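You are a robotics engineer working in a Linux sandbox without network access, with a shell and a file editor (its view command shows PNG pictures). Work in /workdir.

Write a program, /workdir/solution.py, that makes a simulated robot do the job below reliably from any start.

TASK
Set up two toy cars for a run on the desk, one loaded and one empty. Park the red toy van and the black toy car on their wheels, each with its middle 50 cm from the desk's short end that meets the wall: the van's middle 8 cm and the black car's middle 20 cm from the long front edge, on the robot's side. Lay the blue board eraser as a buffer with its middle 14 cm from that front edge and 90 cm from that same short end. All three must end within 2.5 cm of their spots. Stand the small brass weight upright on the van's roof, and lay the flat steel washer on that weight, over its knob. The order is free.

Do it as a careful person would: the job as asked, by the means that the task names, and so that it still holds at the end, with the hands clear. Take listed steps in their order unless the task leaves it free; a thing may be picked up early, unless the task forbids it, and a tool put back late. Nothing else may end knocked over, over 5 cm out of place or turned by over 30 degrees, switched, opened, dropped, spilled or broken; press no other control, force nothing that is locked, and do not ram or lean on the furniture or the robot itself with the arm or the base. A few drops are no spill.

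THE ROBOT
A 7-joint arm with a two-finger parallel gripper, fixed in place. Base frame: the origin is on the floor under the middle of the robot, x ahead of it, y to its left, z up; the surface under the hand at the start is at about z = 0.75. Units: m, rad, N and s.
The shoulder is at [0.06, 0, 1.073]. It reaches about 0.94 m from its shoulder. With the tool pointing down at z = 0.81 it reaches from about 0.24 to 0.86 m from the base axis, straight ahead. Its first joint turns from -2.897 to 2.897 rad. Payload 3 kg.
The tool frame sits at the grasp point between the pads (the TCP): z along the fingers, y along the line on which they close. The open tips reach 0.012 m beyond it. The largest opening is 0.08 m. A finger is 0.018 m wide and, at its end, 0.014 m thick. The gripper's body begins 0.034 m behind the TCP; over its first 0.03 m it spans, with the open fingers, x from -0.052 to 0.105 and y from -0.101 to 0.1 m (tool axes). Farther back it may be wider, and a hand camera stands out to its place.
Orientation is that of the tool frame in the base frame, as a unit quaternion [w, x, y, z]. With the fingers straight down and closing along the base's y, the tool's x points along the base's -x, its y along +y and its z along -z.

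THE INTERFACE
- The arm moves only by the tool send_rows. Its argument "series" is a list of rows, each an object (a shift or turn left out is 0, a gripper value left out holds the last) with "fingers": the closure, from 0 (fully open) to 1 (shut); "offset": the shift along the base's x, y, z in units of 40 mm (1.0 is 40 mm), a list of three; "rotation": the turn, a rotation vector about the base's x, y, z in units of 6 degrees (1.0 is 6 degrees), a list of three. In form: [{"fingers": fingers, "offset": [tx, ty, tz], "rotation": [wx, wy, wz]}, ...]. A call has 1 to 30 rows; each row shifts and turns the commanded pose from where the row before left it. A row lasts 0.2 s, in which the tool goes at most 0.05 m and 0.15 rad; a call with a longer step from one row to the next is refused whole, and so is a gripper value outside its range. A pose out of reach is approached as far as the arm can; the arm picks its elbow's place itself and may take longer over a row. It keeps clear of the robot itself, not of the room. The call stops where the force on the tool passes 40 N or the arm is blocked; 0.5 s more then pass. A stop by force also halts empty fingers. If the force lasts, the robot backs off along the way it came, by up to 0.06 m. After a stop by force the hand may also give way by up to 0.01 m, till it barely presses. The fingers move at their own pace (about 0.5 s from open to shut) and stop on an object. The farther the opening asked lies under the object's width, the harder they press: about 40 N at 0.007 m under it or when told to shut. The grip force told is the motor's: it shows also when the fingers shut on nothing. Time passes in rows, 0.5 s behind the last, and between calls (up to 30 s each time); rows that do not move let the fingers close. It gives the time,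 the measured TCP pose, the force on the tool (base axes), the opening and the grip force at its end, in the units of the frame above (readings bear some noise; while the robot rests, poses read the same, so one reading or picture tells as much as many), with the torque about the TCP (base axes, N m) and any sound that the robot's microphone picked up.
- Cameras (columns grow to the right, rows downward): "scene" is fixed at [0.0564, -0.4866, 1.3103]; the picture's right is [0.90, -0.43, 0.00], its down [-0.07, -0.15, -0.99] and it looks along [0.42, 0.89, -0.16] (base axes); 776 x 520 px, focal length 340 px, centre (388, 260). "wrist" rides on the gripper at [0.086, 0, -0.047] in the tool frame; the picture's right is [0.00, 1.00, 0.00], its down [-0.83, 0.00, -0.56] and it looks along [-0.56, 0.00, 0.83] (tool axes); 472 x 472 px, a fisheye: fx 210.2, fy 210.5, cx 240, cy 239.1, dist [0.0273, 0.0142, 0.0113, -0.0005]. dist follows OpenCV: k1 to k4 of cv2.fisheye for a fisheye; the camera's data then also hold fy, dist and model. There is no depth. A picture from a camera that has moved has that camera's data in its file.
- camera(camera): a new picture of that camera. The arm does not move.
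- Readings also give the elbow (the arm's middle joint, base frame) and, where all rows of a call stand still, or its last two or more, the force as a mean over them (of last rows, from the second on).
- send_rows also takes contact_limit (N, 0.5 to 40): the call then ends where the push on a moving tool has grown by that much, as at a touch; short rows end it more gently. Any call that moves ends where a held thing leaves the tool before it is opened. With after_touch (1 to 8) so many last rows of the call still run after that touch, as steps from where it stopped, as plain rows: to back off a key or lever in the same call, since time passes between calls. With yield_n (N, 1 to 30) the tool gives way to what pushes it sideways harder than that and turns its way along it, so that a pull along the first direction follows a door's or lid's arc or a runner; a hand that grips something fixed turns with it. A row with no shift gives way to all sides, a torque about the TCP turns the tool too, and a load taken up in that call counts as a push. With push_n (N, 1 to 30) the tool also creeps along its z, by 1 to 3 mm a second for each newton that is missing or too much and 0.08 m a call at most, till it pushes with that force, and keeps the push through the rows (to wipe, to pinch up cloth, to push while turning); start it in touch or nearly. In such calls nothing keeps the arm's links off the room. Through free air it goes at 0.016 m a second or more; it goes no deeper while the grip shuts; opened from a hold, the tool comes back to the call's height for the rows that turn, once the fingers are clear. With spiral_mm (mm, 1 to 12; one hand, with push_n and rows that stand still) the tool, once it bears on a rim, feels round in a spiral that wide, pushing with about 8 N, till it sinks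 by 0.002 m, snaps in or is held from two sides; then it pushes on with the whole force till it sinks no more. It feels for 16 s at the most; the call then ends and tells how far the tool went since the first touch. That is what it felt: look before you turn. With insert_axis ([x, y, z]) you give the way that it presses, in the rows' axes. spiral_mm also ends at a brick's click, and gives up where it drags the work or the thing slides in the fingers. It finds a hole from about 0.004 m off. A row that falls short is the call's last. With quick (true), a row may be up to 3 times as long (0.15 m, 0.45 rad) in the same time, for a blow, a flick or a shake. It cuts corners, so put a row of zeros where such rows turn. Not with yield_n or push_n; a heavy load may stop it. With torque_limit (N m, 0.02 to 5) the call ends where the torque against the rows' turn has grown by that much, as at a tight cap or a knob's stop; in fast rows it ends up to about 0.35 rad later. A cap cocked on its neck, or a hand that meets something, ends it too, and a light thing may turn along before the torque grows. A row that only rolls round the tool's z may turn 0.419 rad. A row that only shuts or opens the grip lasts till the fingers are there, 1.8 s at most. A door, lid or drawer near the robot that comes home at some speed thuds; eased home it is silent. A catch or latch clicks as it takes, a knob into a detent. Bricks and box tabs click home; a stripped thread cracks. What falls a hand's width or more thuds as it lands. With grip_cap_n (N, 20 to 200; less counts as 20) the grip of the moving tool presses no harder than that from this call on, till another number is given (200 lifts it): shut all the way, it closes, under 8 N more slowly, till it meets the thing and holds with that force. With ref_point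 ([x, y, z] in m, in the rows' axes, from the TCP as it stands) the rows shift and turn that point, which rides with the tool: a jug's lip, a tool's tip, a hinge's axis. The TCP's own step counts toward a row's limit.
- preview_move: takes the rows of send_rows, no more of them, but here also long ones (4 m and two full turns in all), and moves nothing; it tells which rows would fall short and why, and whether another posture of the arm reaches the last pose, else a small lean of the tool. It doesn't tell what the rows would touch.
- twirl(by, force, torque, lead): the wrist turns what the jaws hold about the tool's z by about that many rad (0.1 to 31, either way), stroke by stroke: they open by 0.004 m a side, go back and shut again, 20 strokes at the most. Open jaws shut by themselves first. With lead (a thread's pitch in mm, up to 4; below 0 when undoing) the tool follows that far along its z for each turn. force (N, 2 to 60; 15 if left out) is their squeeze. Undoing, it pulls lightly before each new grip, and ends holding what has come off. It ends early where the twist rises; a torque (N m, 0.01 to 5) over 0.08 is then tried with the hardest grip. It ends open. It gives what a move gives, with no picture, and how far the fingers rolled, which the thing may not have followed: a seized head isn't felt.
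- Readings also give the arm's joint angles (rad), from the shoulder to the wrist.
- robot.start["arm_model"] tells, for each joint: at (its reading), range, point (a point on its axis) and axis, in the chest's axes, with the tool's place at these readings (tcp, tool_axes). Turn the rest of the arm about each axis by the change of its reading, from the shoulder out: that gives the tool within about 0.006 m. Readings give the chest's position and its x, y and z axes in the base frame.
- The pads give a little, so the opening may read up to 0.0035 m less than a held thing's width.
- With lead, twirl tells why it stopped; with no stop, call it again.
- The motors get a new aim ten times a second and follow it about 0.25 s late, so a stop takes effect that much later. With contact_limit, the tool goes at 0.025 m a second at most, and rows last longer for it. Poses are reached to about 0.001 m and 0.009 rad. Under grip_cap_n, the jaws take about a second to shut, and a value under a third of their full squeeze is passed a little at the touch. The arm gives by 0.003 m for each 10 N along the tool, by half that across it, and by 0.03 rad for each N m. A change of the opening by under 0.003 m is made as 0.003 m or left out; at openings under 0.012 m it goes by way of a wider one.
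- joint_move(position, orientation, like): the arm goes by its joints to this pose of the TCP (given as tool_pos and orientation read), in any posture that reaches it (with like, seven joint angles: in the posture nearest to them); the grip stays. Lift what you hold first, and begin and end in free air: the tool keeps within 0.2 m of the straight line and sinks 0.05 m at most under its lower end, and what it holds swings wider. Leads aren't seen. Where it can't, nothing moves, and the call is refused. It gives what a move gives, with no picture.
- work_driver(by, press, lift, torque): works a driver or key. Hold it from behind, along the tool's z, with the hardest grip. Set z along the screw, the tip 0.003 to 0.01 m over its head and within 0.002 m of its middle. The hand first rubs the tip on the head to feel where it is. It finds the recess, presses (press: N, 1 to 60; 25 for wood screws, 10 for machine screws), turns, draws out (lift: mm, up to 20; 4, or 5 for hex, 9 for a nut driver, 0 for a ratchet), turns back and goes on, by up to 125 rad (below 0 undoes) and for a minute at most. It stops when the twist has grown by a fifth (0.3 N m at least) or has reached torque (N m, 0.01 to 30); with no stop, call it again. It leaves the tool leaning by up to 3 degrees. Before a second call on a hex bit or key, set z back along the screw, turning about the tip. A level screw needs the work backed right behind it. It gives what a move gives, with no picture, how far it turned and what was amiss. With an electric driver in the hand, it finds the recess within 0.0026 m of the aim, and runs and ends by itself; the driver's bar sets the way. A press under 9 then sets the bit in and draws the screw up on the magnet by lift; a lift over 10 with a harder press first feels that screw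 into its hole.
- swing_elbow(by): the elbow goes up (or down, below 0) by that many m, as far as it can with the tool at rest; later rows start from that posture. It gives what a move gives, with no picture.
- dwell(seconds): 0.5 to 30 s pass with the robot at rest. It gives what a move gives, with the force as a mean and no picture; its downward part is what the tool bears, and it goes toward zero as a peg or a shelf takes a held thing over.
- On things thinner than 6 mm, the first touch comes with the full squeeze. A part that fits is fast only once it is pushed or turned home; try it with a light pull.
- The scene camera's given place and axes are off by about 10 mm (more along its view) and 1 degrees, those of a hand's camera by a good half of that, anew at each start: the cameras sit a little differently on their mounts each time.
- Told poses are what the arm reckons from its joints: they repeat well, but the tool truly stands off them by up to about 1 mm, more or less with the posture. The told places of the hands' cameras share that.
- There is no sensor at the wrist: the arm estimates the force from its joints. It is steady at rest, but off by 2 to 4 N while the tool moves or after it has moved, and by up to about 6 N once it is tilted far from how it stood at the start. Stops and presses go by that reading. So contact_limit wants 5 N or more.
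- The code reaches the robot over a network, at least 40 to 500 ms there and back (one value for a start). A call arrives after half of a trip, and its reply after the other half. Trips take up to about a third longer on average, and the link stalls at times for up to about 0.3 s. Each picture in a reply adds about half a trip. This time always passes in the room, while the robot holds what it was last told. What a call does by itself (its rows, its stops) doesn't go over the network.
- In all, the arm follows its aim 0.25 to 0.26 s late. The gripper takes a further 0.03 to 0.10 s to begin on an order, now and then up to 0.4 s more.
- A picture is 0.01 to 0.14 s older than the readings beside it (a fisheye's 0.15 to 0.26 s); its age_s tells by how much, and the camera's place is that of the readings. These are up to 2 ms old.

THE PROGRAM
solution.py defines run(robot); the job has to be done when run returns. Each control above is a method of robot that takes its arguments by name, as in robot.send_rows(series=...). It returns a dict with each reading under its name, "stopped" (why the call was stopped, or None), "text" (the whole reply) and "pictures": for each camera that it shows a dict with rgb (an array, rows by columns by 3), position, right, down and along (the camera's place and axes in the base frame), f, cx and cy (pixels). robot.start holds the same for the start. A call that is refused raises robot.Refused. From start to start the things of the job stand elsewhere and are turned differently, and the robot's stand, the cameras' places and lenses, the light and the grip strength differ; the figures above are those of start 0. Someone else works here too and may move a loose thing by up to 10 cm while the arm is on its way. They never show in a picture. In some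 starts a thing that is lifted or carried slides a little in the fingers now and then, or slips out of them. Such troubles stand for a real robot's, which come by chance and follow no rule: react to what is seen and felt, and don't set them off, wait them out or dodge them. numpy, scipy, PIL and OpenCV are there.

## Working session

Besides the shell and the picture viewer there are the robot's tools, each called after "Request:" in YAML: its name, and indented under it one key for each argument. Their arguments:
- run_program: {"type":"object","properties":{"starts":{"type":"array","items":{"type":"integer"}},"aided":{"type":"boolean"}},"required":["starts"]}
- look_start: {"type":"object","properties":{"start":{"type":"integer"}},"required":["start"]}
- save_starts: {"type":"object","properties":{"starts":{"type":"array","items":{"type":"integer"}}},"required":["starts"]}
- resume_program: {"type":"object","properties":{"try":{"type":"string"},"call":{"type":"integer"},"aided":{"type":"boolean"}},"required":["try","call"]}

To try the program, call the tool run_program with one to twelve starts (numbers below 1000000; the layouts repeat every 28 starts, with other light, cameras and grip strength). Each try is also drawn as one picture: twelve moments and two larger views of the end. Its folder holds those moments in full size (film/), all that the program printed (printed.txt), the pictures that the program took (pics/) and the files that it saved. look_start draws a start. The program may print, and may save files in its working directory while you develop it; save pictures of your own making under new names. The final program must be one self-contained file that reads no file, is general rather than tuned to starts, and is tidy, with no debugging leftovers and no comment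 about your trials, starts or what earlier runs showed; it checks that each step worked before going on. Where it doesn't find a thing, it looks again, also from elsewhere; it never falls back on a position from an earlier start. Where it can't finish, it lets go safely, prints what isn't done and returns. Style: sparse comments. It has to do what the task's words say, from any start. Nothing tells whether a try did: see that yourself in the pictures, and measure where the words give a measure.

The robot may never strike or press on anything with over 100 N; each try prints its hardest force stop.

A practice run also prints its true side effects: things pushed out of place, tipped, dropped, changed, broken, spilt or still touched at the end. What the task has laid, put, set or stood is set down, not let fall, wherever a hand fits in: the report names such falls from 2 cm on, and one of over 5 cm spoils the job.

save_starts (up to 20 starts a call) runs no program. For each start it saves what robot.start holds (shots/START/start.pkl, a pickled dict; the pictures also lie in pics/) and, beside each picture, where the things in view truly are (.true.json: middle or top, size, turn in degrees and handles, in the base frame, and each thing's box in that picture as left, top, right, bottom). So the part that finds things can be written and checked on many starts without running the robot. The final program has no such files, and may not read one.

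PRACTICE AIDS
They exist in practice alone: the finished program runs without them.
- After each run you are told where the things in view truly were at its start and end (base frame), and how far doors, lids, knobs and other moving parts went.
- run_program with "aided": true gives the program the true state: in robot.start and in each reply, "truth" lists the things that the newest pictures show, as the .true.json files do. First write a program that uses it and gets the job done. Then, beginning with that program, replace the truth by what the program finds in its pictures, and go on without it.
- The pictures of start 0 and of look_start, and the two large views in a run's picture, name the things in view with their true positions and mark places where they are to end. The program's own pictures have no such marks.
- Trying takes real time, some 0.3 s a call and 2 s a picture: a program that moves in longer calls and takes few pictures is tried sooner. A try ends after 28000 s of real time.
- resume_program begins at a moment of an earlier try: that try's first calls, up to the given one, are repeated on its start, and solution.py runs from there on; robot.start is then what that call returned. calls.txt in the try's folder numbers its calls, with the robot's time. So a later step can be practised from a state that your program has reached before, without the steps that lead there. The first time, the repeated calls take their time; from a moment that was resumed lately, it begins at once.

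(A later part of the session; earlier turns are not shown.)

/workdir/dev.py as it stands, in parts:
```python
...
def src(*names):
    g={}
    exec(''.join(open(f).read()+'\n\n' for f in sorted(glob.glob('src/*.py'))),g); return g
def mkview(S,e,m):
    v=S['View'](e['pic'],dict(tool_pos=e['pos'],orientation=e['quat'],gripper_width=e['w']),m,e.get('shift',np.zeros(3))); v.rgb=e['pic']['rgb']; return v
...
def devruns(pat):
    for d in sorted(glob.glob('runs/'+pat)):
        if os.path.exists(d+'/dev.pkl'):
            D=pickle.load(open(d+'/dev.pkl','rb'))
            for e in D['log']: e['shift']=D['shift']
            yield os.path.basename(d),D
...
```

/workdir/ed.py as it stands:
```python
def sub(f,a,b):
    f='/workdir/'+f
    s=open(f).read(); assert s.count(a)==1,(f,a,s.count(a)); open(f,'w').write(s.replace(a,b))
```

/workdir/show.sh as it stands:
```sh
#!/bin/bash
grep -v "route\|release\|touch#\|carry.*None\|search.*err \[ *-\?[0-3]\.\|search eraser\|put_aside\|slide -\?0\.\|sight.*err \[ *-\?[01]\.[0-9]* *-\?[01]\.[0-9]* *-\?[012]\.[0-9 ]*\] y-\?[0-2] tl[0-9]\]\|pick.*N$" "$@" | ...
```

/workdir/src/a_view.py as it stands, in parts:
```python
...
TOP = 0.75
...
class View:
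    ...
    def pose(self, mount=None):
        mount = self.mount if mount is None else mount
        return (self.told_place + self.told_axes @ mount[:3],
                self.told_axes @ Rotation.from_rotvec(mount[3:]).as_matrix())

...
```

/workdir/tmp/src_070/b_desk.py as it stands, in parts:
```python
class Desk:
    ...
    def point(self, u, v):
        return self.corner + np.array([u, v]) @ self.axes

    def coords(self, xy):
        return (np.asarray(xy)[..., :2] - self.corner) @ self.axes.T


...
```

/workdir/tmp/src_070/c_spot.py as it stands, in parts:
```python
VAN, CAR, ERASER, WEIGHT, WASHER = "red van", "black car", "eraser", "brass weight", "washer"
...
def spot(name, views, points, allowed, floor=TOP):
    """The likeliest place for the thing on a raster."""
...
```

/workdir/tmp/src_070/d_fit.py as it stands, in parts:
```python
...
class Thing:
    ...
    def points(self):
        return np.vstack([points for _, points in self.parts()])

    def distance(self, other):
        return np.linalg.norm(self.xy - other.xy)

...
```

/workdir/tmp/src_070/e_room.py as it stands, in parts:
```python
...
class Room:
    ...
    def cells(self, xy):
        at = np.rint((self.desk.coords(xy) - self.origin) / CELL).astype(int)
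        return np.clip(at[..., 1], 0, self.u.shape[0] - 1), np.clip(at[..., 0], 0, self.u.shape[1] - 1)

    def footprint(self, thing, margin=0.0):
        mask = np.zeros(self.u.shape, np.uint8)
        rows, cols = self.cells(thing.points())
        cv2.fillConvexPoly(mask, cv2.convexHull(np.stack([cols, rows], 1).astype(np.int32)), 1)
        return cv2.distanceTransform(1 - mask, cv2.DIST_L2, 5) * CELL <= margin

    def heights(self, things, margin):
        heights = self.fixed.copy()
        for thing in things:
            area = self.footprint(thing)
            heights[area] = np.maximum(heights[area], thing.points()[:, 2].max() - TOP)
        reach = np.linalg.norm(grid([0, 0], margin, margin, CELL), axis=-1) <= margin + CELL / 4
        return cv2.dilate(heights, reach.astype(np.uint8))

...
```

Request:
resume_program:
  try: "072_start90252"
  call: 198
  aided: true

```text
start 90252: the program ran to its end; ended at 1322 s after 531 calls; force stops 0; side effects: none; picture: runs/073_start90252/film.png
truly, at the start (base frame, m): red toy van middle [0.513, 0.18, 0.764], turned 45.0 degrees; oak desk middle [0.717, 0.384, 0.375], turned 45.0 degrees; black toy car middle [0.757, 0.354, 0.762], turned -17.0 degrees; board eraser middle [0.307, 0.443, 0.764], turned 45.0 degrees; twenty gram weight middle [0.606, 0.1, 0.758], turned 114.0 degrees; washer middle [0.626, 0.077, 0.751], turned -137.0 degrees
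truly, at the end (base frame, m): red toy van middle [0.212, 0.466, 0.764], turned -45.0 degrees; oak desk middle [0.717, 0.384, 0.375], turned 45.0 degrees; black toy car middle [0.714, 0.385, 0.762], turned -35.0 degrees; board eraser middle [0.538, 0.224, 0.764], turned -135.0 degrees; twenty gram weight middle [0.203, 0.473, 0.782], turned -156.0 degrees; washer middle [0.202, 0.472, 0.785], turned -139.0 degrees; microphone head middle [0.504, 0.511, 0.87], turned to -0.0 degrees (shut 0.0, open 35.0); kit leaflet middle [0.407, 0.634, 0.751], its own corners [[0.418, 0.543, 0.75], [0.496, 0.614, 0.751], [0.397, 0.724, 0.75], [0.319, 0.653, 0.75]], 100% lying open; desk microphone middle [0.504, 0.511, 0.8], turned 45.0 degrees; phone home key middle [0.397, 0.751, 0.761], slid to -0.0 (shut 0.0, open 0.002); open bead bag middle [0.264, 0.853, 0.759]; top right desk drawer middle [0.437, 0.444, 0.614], slid to 0.0 (shut 0.0, open 0.4); pen middle [0.453, 0.781, 0.765], turned 48.0 degrees
truly, parts that move: microphone head turns from 0 (shut) to 35 (open) degrees: -0 at the start, -0 to -0 on the way, -0 at the end; top left desk drawer slides from 0 (shut) to 400 (open) mm: 0 at the start, 0 to 0 on the way, 0 at the end; monitor screen turns from 0 (shut) to 15 (open) degrees: -0 at the start, -0 to -0 on the way, -0 at the end; top right desk drawer slides from 0 (shut) to 400 (open) mm: 0 at the start, 0 to 0 on the way, 0 at the end; monitor power key slides from 0 (shut) to 2 (open) mm: -0 at the start, -0 to -0 on the way, -0 at the end; middle right desk drawer slides from 0 (shut) to 400 (open) mm: 0 at the start, 0 to 0 on the way, 0 at the end; microphone mute key slides from 0 (shut) to 2 (open) mm: -0 at the start, -0 to -0 on the way, -0 at the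 end; red van front left wheel turns from 0 (shut) to 360 (open) degrees: -3.8 at the start, -6.9 to -3.8 on the way, -6.9 at the end
car: the black car was not found / black car: the black car was not found / black car: the black car was not found / black car: the black car was not found / black car: the black car was not found / black car: the black car was not found / black car: the black car was not found / Not done: black car t1322 calls 531 pics 145 cpu 63
```

```bash
cd /workdir && grep -v "release" runs/073*/out.txt | sed 's/ |  w0.0[78][0-9]* *$//' | cut -c1-180 | head -40
```

```text
  #48-48 t472 p14 search red van -> red van(0.2116 0.4658 0.7620 y-45 l0 s0.65)[err [-0.4 -0.2 -2. ] y-0 tl0]
  #48-48 t472 p14 search eraser -> eraser(0.5391 0.2245 0.7640 y45 l0 s0.68)[err [1.1 0.5 0. ] y180 tl0]
  #48-48 t472 p14 search black car -> None
  #48-48 t472 p14 search brass weight -> brass weight(0.6052 0.0985 0.7583 y-45 l0 s0.69)[err [-0.8 -1.5  0.3] y-0 tl0]
  #48-48 t472 p14 search washer -> washer(0.6263 0.0772 0.7512 y-45 l0 s0.71)[err [0.3 0.2 0.2] y0 tl0]
  #0-48 t472 p14 learn_desk  -> None
  #55-55 t510 p16 sight red van -> red van(0.2126 0.4663 0.7620 y-45 l0 s0.56)[err [ 0.6  0.3 -2. ] y-0 tl0]
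  #62-62 t521 p18 search eraser -> eraser(0.5504 0.2358 0.7640 y45 l0 s0.54)[err [12.4 11.8  0. ] y180 tl0]
  #62-62 t521 p18 sight eraser -> eraser(0.5375 0.2239 0.7640 y45 l0 s0.80)[err [-0.5 -0.1  0. ] y180 tl0]
  #96-96 t575 p29 search black car -> None
  #62-96 find black car RAISED Mishap('the black car was not found')
black car: the black car was not found
  #133-133 t633 p40 search black car -> None
  #99-133 find black car RAISED Mishap('the black car was not found')
black car: the black car was not found
  #170-170 t691 p51 search black car -> None
  #136-170 find black car RAISED Mishap('the black car was not found')
black car: the black car was not found
  #208-208 t750 p62 search black car -> None
  #173-208 find black car RAISED Mishap('the black car was not found')
black car: the black car was not found
  #247-247 t812 p73 search black car -> None
  #211-247 find black car RAISED Mishap('the black car was not found')
black car: the black car was not found
  #286-286 t871 p84 search black car -> None
  #250-286 find black car RAISED Mishap('the black car was not found')
black car: the black car was not found
  #324-324 t930 p95 search black car -> None
  #289-324 find black car RAISED Mishap('the black car was not found')
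black car: the black car was not found
  #361-361 t988 p106 search black car -> None
  #327-361 find black car RAISED Mishap('the black car was not found')
black car: the black car was not found
  #398-398 t1045 p117 search black car -> None
  #364-398 find black car RAISED Mishap('the black car was not found')
black car: the black car was not found
  #435-435 t1102 p128 search black car -> None
  #401-435 find black car RAISED Mishap('the black car was not found')
black car: the black car was not found
  #444-444 t1121 p129 sight red van -> red van(0.2125 0.4662 0.7620 y-45 l0 s0.57)[err [ 0.5  0.2 -2. ] y-0 tl0]
```

```bash
cd /workdir && cat src/c_spot.py; sed -n 40,175p src/a_view.py
```

```text
VAN, CAR, ERASER, WEIGHT, WASHER = "red van", "black car", "eraser", "brass weight", "washer"
SIZE = {VAN: (0.076, 0.030, 0.024), CAR: (0.076, 0.030, 0.020), ERASER: (0.110, 0.045, 0.028),
        WEIGHT: (0.016, 0.016, 0.0167), WASHER: (0.024, 0.024, 0.0025)}
CARS, ROUND = (VAN, CAR), (WEIGHT, WASHER)


def likeness(view, name):
    """For each pixel, how well its colour suits the thing."""
    if name == VAN:
        return ramp(view.red, 0.2, 0.55)
    if name == ERASER:
        return ramp(view.red, -0.35, -0.6) * ramp(view.yellow, -0.25, -0.45)
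    if name == WEIGHT:
        return ramp(view.yellow - 1.5 * np.clip(view.red, -0.2, 0.5), 0.0, 0.45) * ramp(view.warmth, 0.3, 0.6)
    grey = ramp(view.warmth, 0.75, 0.2)
    if name == WASHER:
        return grey
    tinted = np.maximum(ramp(view.yellow, -0.42, -0.58), ramp(view.red, 0.3, 0.6))
    return grey * (0.3 + 0.7 * ramp(view.light, -0.3, -0.8)) * (1 - tinted)


def fuse(views, images, points, z, most=1.6):
    """The images laid on a level raster, steep sights without glare counting most; NaN where none sees it."""
    total, weight = 0, 0
    for view, image in zip(views, images):
        place = view.pose()[0]
        slant = np.linalg.norm(points - place[:2], axis=-1) / (place[2] - z)
        layers = np.dstack([image, view.clear, view.glare]).astype(np.float32)
        value, clear, glare = np.moveaxis(view.sample(layers, lifted(points, z)), -1, 0)
        w = (clear > 0.99) * (slant < most) * ramp(glare, 1.02, 0.0) ** 3 / (0.5 + slant ** 2) ** 2
        total, weight = total + w * value, weight + w
    return np.where(weight > 0, total / np.maximum(weight, 1e-9), np.nan).astype(np.float32)


def average(image, region):
    return cv2.filter2D(image, -1, (region / region.sum()).astype(np.float32), borderType=cv2.BORDER_REPLICATE)


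def match_block(image, step, length, width, yaw):
    a, b = np.moveaxis(grid([0, 0], 0.07, 0.07, step, -yaw), -1, 0)
    inside = (np.abs(a) < length / 2 - 0.002) & (np.abs(b) < width / 2 - 0.002)
    halves = [average(image, inside & (a * s >= 0)) for s in (-1, 1)]
    sides = [average(image, (np.abs(a) < length / 2) & (np.abs(b * s - width / 2 - 0.007) < 0.004)) for s in (-1, 1)]
    ends = average(image, (np.abs(np.abs(a) - length / 2 - 0.007) < 0.004) & (np.abs(b) < width / 2))
    return (np.minimum(*halves) + sum(halves)) / 3 - 0.5 * np.maximum(*sides) - 0.25 * sum(sides) - 0.5 * ends


def match_round(image, step, name):
    a, b = np.moveaxis(grid([0, 0], 0.022, 0.022, step), -1, 0)
    r = np.hypot(a, b)
    sectors = [a * x + b * y > 0.7 * r for x, y in map(heading, range(0, 360, 45))]
    if name == WEIGHT:
        around = np.sort([average(image, s & (r > 0.012) & (r < 0.02)) for s in sectors], 0)
        return average(image, r < 0.0075) - 0.7 * around[-1] - 0.7 * around[-3]
    ring = np.array([average(image, s & (r > 0.0075) & (r < 0.011)) for s in sectors])
    around = np.array([average(image, s & (r > 0.0135) & (r < 0.017)) for s in sectors])
    return np.minimum(ring.min(0) - average(image, r < 0.005), np.sort(ring - around, 0)[2])


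def sprawling(mask, step):
    """Where the mask belongs to a patch much too long for the weight, such as a measuring tape."""
    labels, _ = ndimage.label(ndimage.binary_dilation(mask, iterations=round(0.004 / step)))
    lengths = [step * np.hypot(*labels[box].shape) for box in ndimage.find_objects(labels)]
    return np.r_[0, lengths][labels] > 0.07


def spot(name, views, points, allowed, floor=TOP):
    """The likeliest place for the thing on a raster."""
    along = points[0, 1] - points[0, 0]
    step = np.linalg.norm(along)
    level = floor + (0.85 if name in (ERASER, WASHER) else 0.55) * SIZE[name][2]
    image = fuse(views, [likeness(v, name) for v in views], points, level)
    seen = cv2.erode(np.isfinite(image).astype(np.uint8), np.ones((9, 9), np.uint8)) > 0
    image = np.nan_to_num(image)
    if name == WEIGHT:
        seen &= ~sprawling(image > 0.6, step)
    peaks = []
    for yaw in [0] if name in ROUND else np.arange(0, 180, 7.5):
        scores = match_round(image, step, name) if name in ROUND else match_block(image, step, *SIZE[name][:2], yaw)
        scores[~(allowed & seen)] = -1
        at = np.unravel_index(scores.argmax(), scores.shape)
        peaks.append(Thing(name, [*points[at], floor + SIZE[name][2] / 2], yaw + bearing(along), score=float(scores[at])))
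    return best_of(peaks)
    return np.array(list(itertools.product(xs, ys, zs)), float)


def lifted(xy, z):
    xy = np.asarray(xy, float)
    return np.concatenate([xy, np.broadcast_to(z, xy.shape[:-1])[..., None]], -1)


def blur(image, sigma):
    return cv2.GaussianBlur(image, (0, 0), sigma)


def ramp(x, zero, one):
    return np.clip((x - zero) / (one - zero), 0, 1)


def grid(centre, half_x, half_y, step, yaw=0.0):
    """Points of a level raster; columns run along `yaw`."""
    nx, ny = round(half_x / step), round(half_y / step)
    a, b = np.meshgrid(np.arange(-nx, nx + 1) * step, np.arange(-ny, ny + 1) * step)
    return np.asarray(centre[:2]) + a[..., None] * heading(yaw) + b[..., None] * heading(yaw + 90)


class View:
    """A wrist picture. `mount` is the shared correction of the camera's place and turn."""

    def __init__(self, picture, reading, mount, shift):
        self.shape = picture["rgb"].shape[:2]
        self.focal = np.array([picture["f"], picture["fy"]])
        self.centre = np.array([picture["cx"], picture["cy"]])
        self.dist = np.asarray(picture["dist"], float)
        axes = np.array([picture["right"], picture["down"], picture["along"]]).T
        self.told_axes = Rotation.from_matrix(axes).as_matrix()
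        self.told_place = picture["position"] + shift
        self.mount = mount
        self.tcp = np.array(reading["tool_pos"])
        self.tool = from_quaternion(reading["orientation"])
        self.opening = reading["gripper_width"]
        self.clear = self.find_clear()
        self.classify(blur(picture["rgb"].astype(np.float32), 0.6))

    def pose(self, mount=None):
        mount = self.mount if mount is None else mount
        return (self.told_place + self.told_axes @ mount[:3],
                self.told_axes @ Rotation.from_rotvec(mount[3:]).as_matrix())

    def distort(self, angle):
        return angle * (1 + angle ** 2 * np.polyval(self.dist[::-1], angle ** 2))

    def project(self, points):
        place, axes = self.pose()
        d = (points - place) @ axes
        r = np.maximum(np.hypot(d[..., 0], d[..., 1]), 1e-9)
        scale = self.distort(np.arctan2(r, d[..., 2])) / r
        return (self.centre + self.focal * d[..., :2] * scale[..., None]).astype(np.float32)

    def rays(self, pixels):
        d = (pixels - self.centre) / self.focal
        r = np.maximum(np.linalg.norm(d, axis=-1), 1e-9)
        angles = np.linspace(0, 1.6, 800)
        angle = np.interp(r, self.distort(angles), angles)
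        return lifted(d * (np.sin(angle) / r)[..., None], np.cos(angle))

    def land(self, rays, z=TOP, mount=None):
        place, axes = self.pose(mount)
        d = rays @ axes.T
        return place[:2] + d[..., :2] * ((z - place[2]) / np.minimum(d[..., 2], -1e-3))[..., None]

    def sample(self, image, points):
        """The image's values at a raster of points, taken in strips to save memory."""
        strips = np.array_split(points, 1 + points.size // 100000)
        return np.concatenate([cv2.remap(image, self.project(strip), None, cv2.INTER_LINEAR) for strip in strips])

    def shows(self, thing):
        """What share of the thing lies in plain view."""
        return self.sample(self.clear, thing.points()[None]).mean()

    def find_clear(self):
        """1 where the picture shows the room, 0 on the hand and outside the lens's circle."""
        rows, cols = self.shape
        mask = np.zeros((rows, cols), np.uint8)
        cv2.circle(mask, tuple(int(c) for c in self.centre), int(1.12 * self.focal[0]), 1, -1)
        mask[:3] = mask[:, :3] = mask[:, -3:] = 0
        pad = 0.002 if self.mount.any() else 0.009
        for side in (-1, 1):
            inner = self.opening / 2 - pad
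            finger = np.vstack([
                corners([-0.009 - pad, 0.009 + pad], side * (inner + np.array([0, 0.015 + 2 * pad])), [TIP + pad, -0.008]),
                corners([-0.011 - pad, 0.011 + pad], side * (inner + np.array([0, 0.030 + 2 * pad])), [-0.022, -0.036])])
            outline = cv2.convexHull(self.project(self.tcp + finger @ self.tool.T))
            cv2.fillConvexPoly(mask, outline.astype(np.int32), 0)
        edge = corners([0.022], np.linspace(-0.11, 0.11, 23), [-0.034 + pad])
        line = self.project(self.tcp + edge @ self.tool.T)
        cv2.fillPoly(mask, [np.vstack([line, [cols, line[-1, 1]], [cols, rows], [0, rows], [0, line[0, 1]]]).astype(np.int32)], 0)
        return mask.astype(np.float32)

    def classify(self, rgb):
        """Colours are taken relative to the desk's wood, which evens out light and colour cast."""
        log = np.log(rgb + 8)
        red, blue = log[..., 0] - log[..., 1], log[..., 1] - log[..., 2]
        usable = (self.clear > 0) & (rgb.max(-1) < 250) & (rgb[..., 0] > 90)
        woody = usable & (red > 0.08) & (red < 0.42) & (blue > 0.08) & (blue < 0.45)
        wood = np.median(log[woody], 0) if woody.sum() > 500 else np.log(np.float32([208, 170, 136]))
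        self.light = log[..., 1] - wood[1]
        self.red = red - (wood[0] - wood[1])
        self.yellow = blue - (wood[1] - wood[2])
        self.warmth = (rgb[..., 0] - rgb[..., 2]) / (np.exp(wood[0]) - np.exp(wood[2]))
        self.glare = blur(ramp(self.light, 0.0, 0.15) * ramp(self.warmth, 0.7, 0.35), 8)

    def plain(self):
        """High where the colour is near the wood's."""
        return ramp(np.abs(self.red), 0.3, 0.2) * ramp(np.abs(self.yellow), 0.4, 0.3) * ramp(self.light, -0.7, -0.5)


def grain(view, points, step, on_top):
    """The fine pattern of the desk's top in a raster, and where it can be trusted."""
    layers = np.dstack([view.clear * view.plain(), view.light + (view.red - view.yellow) / 3])
    plain, grey = cv2.split(view.sample(layers, lifted(points, TOP)))
    place = view.pose()[0]
    ok = (plain > 0.9) & (np.linalg.norm(points - place[:2], axis=-1) < 1.3 * (place[2] - TOP))
    ok = cv2.erode(ok.astype(np.uint8), np.ones((7, 7), np.uint8)) > 0
    fine = blur(grey, 0.0008 / step) - blur(grey, 0.0035 / step)
    return fine / np.sqrt(blur(fine * fine, 0.012 / step) + 1e-5), ok & on_top


def match_patches(a, b, size, search):
    """Pixel pairs that show the same wood, each with the sharpness of its match."""
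    (fine_a, ok_a), (fine_b, ok_b) = a, b
    whole = cv2.erode((ok_a & ok_b).astype(np.uint8), np.ones((2 * size + 1,) * 2, np.uint8))
    far = size + search
    found = []
    for r, c in np.argwhere(whole[far:-far:size, far:-far:size]) * size + far:
        score = cv2.matchTemplate(fine_b[r - far:r + far + 1, c - far:c + far + 1],
                                  fine_a[r - size:r + size + 1, c - size:c + size + 1], cv2.TM_CCOEFF_NORMED)
        _, best, _, (i, j) = cv2.minMaxLoc(score)
        if best < 0.4 or min(i, j) == 0 or max(i, j) == 2 * search:
```

```bash
cd /workdir && sed -n 16,58p dev.py; ls runs/*/dev.pkl | wc -l
```

```text
def src(*names):
    g={}
    exec(''.join(open(f).read()+'\n\n' for f in sorted(glob.glob('src/*.py'))),g); return g
def mkview(S,e,m):
    v=S['View'](e['pic'],dict(tool_pos=e['pos'],orientation=e['quat'],gripper_width=e['w']),m,e.get('shift',np.zeros(3))); v.rgb=e['pic']['rgb']; return v
import os
def runs(pat='00[589]*'):
    for d in sorted(glob.glob('runs/'+pat)):
        r=os.path.basename(d); f=glob.glob(f'tmp/mount_{r}.pkl') or glob.glob(f'tmp/mount_{r[:3]}.pkl')
        if os.path.exists(d+'/log.pkl') and f:
            L=pickle.load(open(d+'/log.pkl','rb'))
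            from scipy.spatial.transform import Rotation
            sh=np.median([e['pos']+Rotation.from_quat(np.roll(e['quat'],-1)).apply([0.0857,0,-0.0467])-e['pic']['position'] for e in L[:13]],0)
            for e in L: e['shift']=sh
            yield r,L,pickle.load(open(f[0],'rb'))
NAMES={'red van':'red toy van','black car':'black toy car','eraser':'board eraser','brass weight':'twenty gram weight','washer':'washer'}
np.set_printoptions(suppress=True,precision=2,linewidth=200)
def overlay(S,v,things,h=None,n=300,cue=None):
    c=v.project(things[0].place)
    if h is None: h=int(max(np.abs(v.project(p)-c).max() for _,p in things[0].parts())*1.35)+3
    src=v.rgb if cue is None else np.dstack([cue*255]*3)
    im=crop(np.clip(src,0,255).astype(np.uint8),c,h,n)
    for t,col in zip(things,((0,255,0),(255,0,255),(255,255,0))):
        for _,p in t.parts():
            q=cv2.convexHull(v.project(p))[:,0]; q=((q-c+h-0.5+0.5)*n/(2*h)-0.5)
            for a,b in zip(q,np.roll(q,1,0)):
                for s in np.arange(0,1,8/max(8,np.linalg.norm(a-b))): cv2.circle(im,tuple(int(x) for x in a+(b-a)*s),1,col,-1)
    return im
def truthing(S,n,T): return S['standing'](n,T['centre'][:2],T['yaw'],T['foot_top_z'][0] if T['foot_top_z'][0]>0.76 else 0.75)
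def devruns(pat):
    for d in sorted(glob.glob('runs/'+pat)):
        if os.path.exists(d+'/dev.pkl'):
            D=pickle.load(open(d+'/dev.pkl','rb'))
            for e in D['log']: e['shift']=D['shift']
            yield os.path.basename(d),D
def heat(H,K=2):
    im=cv2.applyColorMap(np.clip(H/0.2*255,0,255).astype(np.uint8),cv2.COLORMAP_JET); im[H<0]=255
    return cv2.resize(im,None,fx=K,fy=K,interpolation=cv2.INTER_NEAREST)[::-1].copy()
def surveys(pat='0*'):
    for r,L,m in runs('009*'):
        c,u,v=deskframe(L[0]); yield r,[e for e in L if e['tag']=='survey'],m,c
    for r,D in devruns(pat): yield r,[e for e in D['log'] if e['tag'].startswith('learn')],D['mount'],D['desk'][0]
import json
78
```

```bash
cd /workdir && python3 - <<'E'
from ed import sub
f='src/c_spot.py'
sub(f,'''def spot(name, views, points, allowed, floor=TOP):
    """The likeliest place for the thing on a raster."""''','''def spot(name, views, points, allowed, floor=TOP, clutter=False):
    """The likeliest place for the thing on a raster; known clutter counts as bare desk."""''')
sub(f,'''    image = np.nan_to_num(image)
    if name == WEIGHT:''','''    image = np.nan_to_num(image) * np.logical_not(clutter)
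    if name == WEIGHT:''')
E
cat > tmp/u3.py <<'E'
import sys,time; sys.path.insert(0,'.'); sys.path.insert(0,'tmp')
from dev import *
S=src(); CAR='black car'
def mkroom(D):
    room=S['Room'].__new__(S['Room']); room.desk=desk=S['Desk'](*D['desk'])
    room.points=S['grid'](desk.point(0.76,0.28),0.76,0.44,0.004,desk.yaw); room.origin=desk.coords(room.points[0,0]); room.u,room.v=np.moveaxis(desk.coords(room.points),-1,0); room.fixed=D['fixed']; return room
def test(room,views,near,reach,T,margin):
    desk=room.desk
    centre,size=(desk.point(0.75,0.26),(0.75,0.3)) if near is None else (near,(reach+0.05,)*2)
    pts=S['grid'](centre,*size,0.002,desk.yaw); allowed=(desk.coords(pts)>0.005).all(-1)
    if near is not None: allowed&=np.linalg.norm(pts-near,axis=-1)<reach
    cl=room.heights([],margin)>0; car=S['standing'](CAR,T['centre'][:2],T['yaw'])
    a=S['spot'](CAR,views,pts,allowed,clutter=cl[room.cells(pts)])
    b=S['spot'](CAR,views,pts,allowed,clutter=(cl|room.footprint(car,0.016))[room.cells(pts)])
    return a.score if a.distance(car)<0.02 else np.nan, b.score, np.round(desk.coords(b.xy),2)
if __name__=='__main__':
  out=[]
  for r,D in devruns(sys.argv[1]):
    if D['fixed'] is None or D['fixed'].shape!=(221,381): continue
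    room=mkroom(D); L=D['log']
    if 'black toy car' not in L[-1]['all']: continue
    sv=[e for e in L if e['tag'].startswith('learn')]; fv=[e for e in L if e['tag'].endswith('find')]
    if not sv or 'black toy car' not in sv[-1]['all']: continue
    V=[mkview(S,e,D['mount']) for e in sv]; T=sv[-1]['all']['black toy car']
    res=[('survey',*test(room,V[-11:],None,0,T,0.004))]
    for i in range(len(V)-11,len(V)-1,2):
        res.append(('pair',*test(room,V[i:i+2],(V[i].pose()[0][:2]+V[i+1].pose()[0][:2])/2,0.17,T,0.004)))
    for a,b in zip(fv[::2],fv[1::2]):
        W=[mkview(S,e,D['mount']) for e in (a,b)]
        res.append(('find',*test(room,W,W[0].pose()[0][:2],0.17,b['all']['black toy car'],0.004)))
    print(r,' '.join('%s %.2f/%.2f%s'%(k[0][0],k[1],k[2],k[3] if k[2]>0.3 else '') for k in res),flush=True)
E
timeout 560 python3 tmp/u3.py '0[4-7]*' 2>&1 | tail -50
```

```text
040_start33203 s 0.64/0.21 p nan/0.06 p nan/0.29 p nan/0.07 p nan/0.06 p nan/0.05 f nan/0.09 f nan/0.37[1.05 0.11]
040_start34242 s 0.66/0.28 p nan/0.03 p nan/0.39[0.78 0.18] p nan/0.14 p nan/0.07 p nan/0.09 f 0.79/0.16 f nan/0.45[1.07 0.19] f nan/0.43[0.94 0.01] f nan/0.35[0.95 0.01] f nan/0.40[0.69 0.16] f nan/0.46[0.69 0.17] f nan/0.54[0.69 0.17]
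040_start35279 s 0.66/0.28 p nan/0.03 p nan/0.44[0.73 0.31] p nan/0.21 p nan/0.10 p nan/0.03
040_start36299 s 0.65/0.21 p nan/0.03 p nan/0.39[0.73 0.31] p nan/0.19 p nan/0.09 p nan/0.01 f nan/0.19
041_start34242 s 0.65/0.26 p nan/0.03 p nan/0.38[0.78 0.17] p nan/0.14 p nan/0.07 p nan/0.10
041_start36299 s 0.66/0.15 p nan/0.02 p nan/0.44[0.73 0.31] p nan/0.19 p nan/0.09 p nan/0.02
051_start70029 s 0.66/0.20 p nan/0.11 p nan/0.19 p nan/0.22 p nan/0.21 p 0.66/0.03 f 0.66/0.07
060_start70029 s 0.65/0.18 p nan/0.06 p nan/0.12 p nan/0.18 p nan/0.12 p nan/0.02 f 0.66/0.04
060_start70261 s 0.64/0.19 p nan/0.06 p nan/0.24 p nan/0.23 p nan/0.10 p nan/0.05 f nan/0.21 f nan/0.05 f 0.65/0.05
061_start70029 s 0.64/0.18 p nan/0.06 p nan/0.12 p nan/0.20 p nan/0.11 p nan/0.02 f 0.67/0.04 f 0.67/0.04 f 0.79/0.08
061_start70145 s 0.66/0.17 p nan/0.30 p nan/0.41[0.73 0.3 ] p nan/0.10 p nan/0.06 p nan/0.10 f 0.65/0.02
061_start70261 s 0.67/0.21 p nan/0.06 p nan/0.24 p nan/0.21 p nan/0.10 p nan/0.06 f 0.67/0.04
061_start70667 s 0.65/0.16 p nan/0.03 p nan/0.20 p nan/0.13 p nan/0.06 p nan/0.02 f 0.65/0.02
068_start80662 s 0.56/0.19 p 0.60/0.12 p 0.57/0.26 p nan/0.21 p nan/0.18 p nan/0.05 f 0.47/0.16 f 0.42/0.09
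069_start80053 s 0.64/0.15 p nan/0.05 p nan/0.10 p nan/0.10 p nan/0.10 p nan/0.04 f 0.64/0.03
069_start80285 s 0.63/0.17 p nan/0.04 p nan/0.45[0.73 0.31] p nan/0.19 p nan/0.10 p nan/0.05 f 0.62/0.05
069_start80459 s 0.64/0.21 p nan/0.31[0.56 0.12] p nan/0.26 p nan/0.12 p nan/0.06 p nan/0.12 f 0.61/0.05 f 0.61/0.05
069_start80662 s 0.66/0.18 p nan/0.06 p nan/0.38[0.73 0.31] p nan/0.14 p nan/0.11 p nan/0.05 f 0.63/0.04 f 0.47/0.08 f nan/0.24
071_start90078 s 0.64/0.19 p nan/0.01 p nan/0.34[0.73 0.32] p nan/0.11 p nan/0.03 p nan/0.02 f 0.66/0.02
071_start90223 s 0.66/0.18 p nan/0.06 p nan/0.17 p nan/0.19 p nan/0.08 p nan/0.03 f 0.65/0.04 f nan/0.25
073_start90252 s nan/0.20 p nan/0.08 p nan/0.37[0.74 0.31] p nan/0.18 p nan/0.19 p nan/0.05
```

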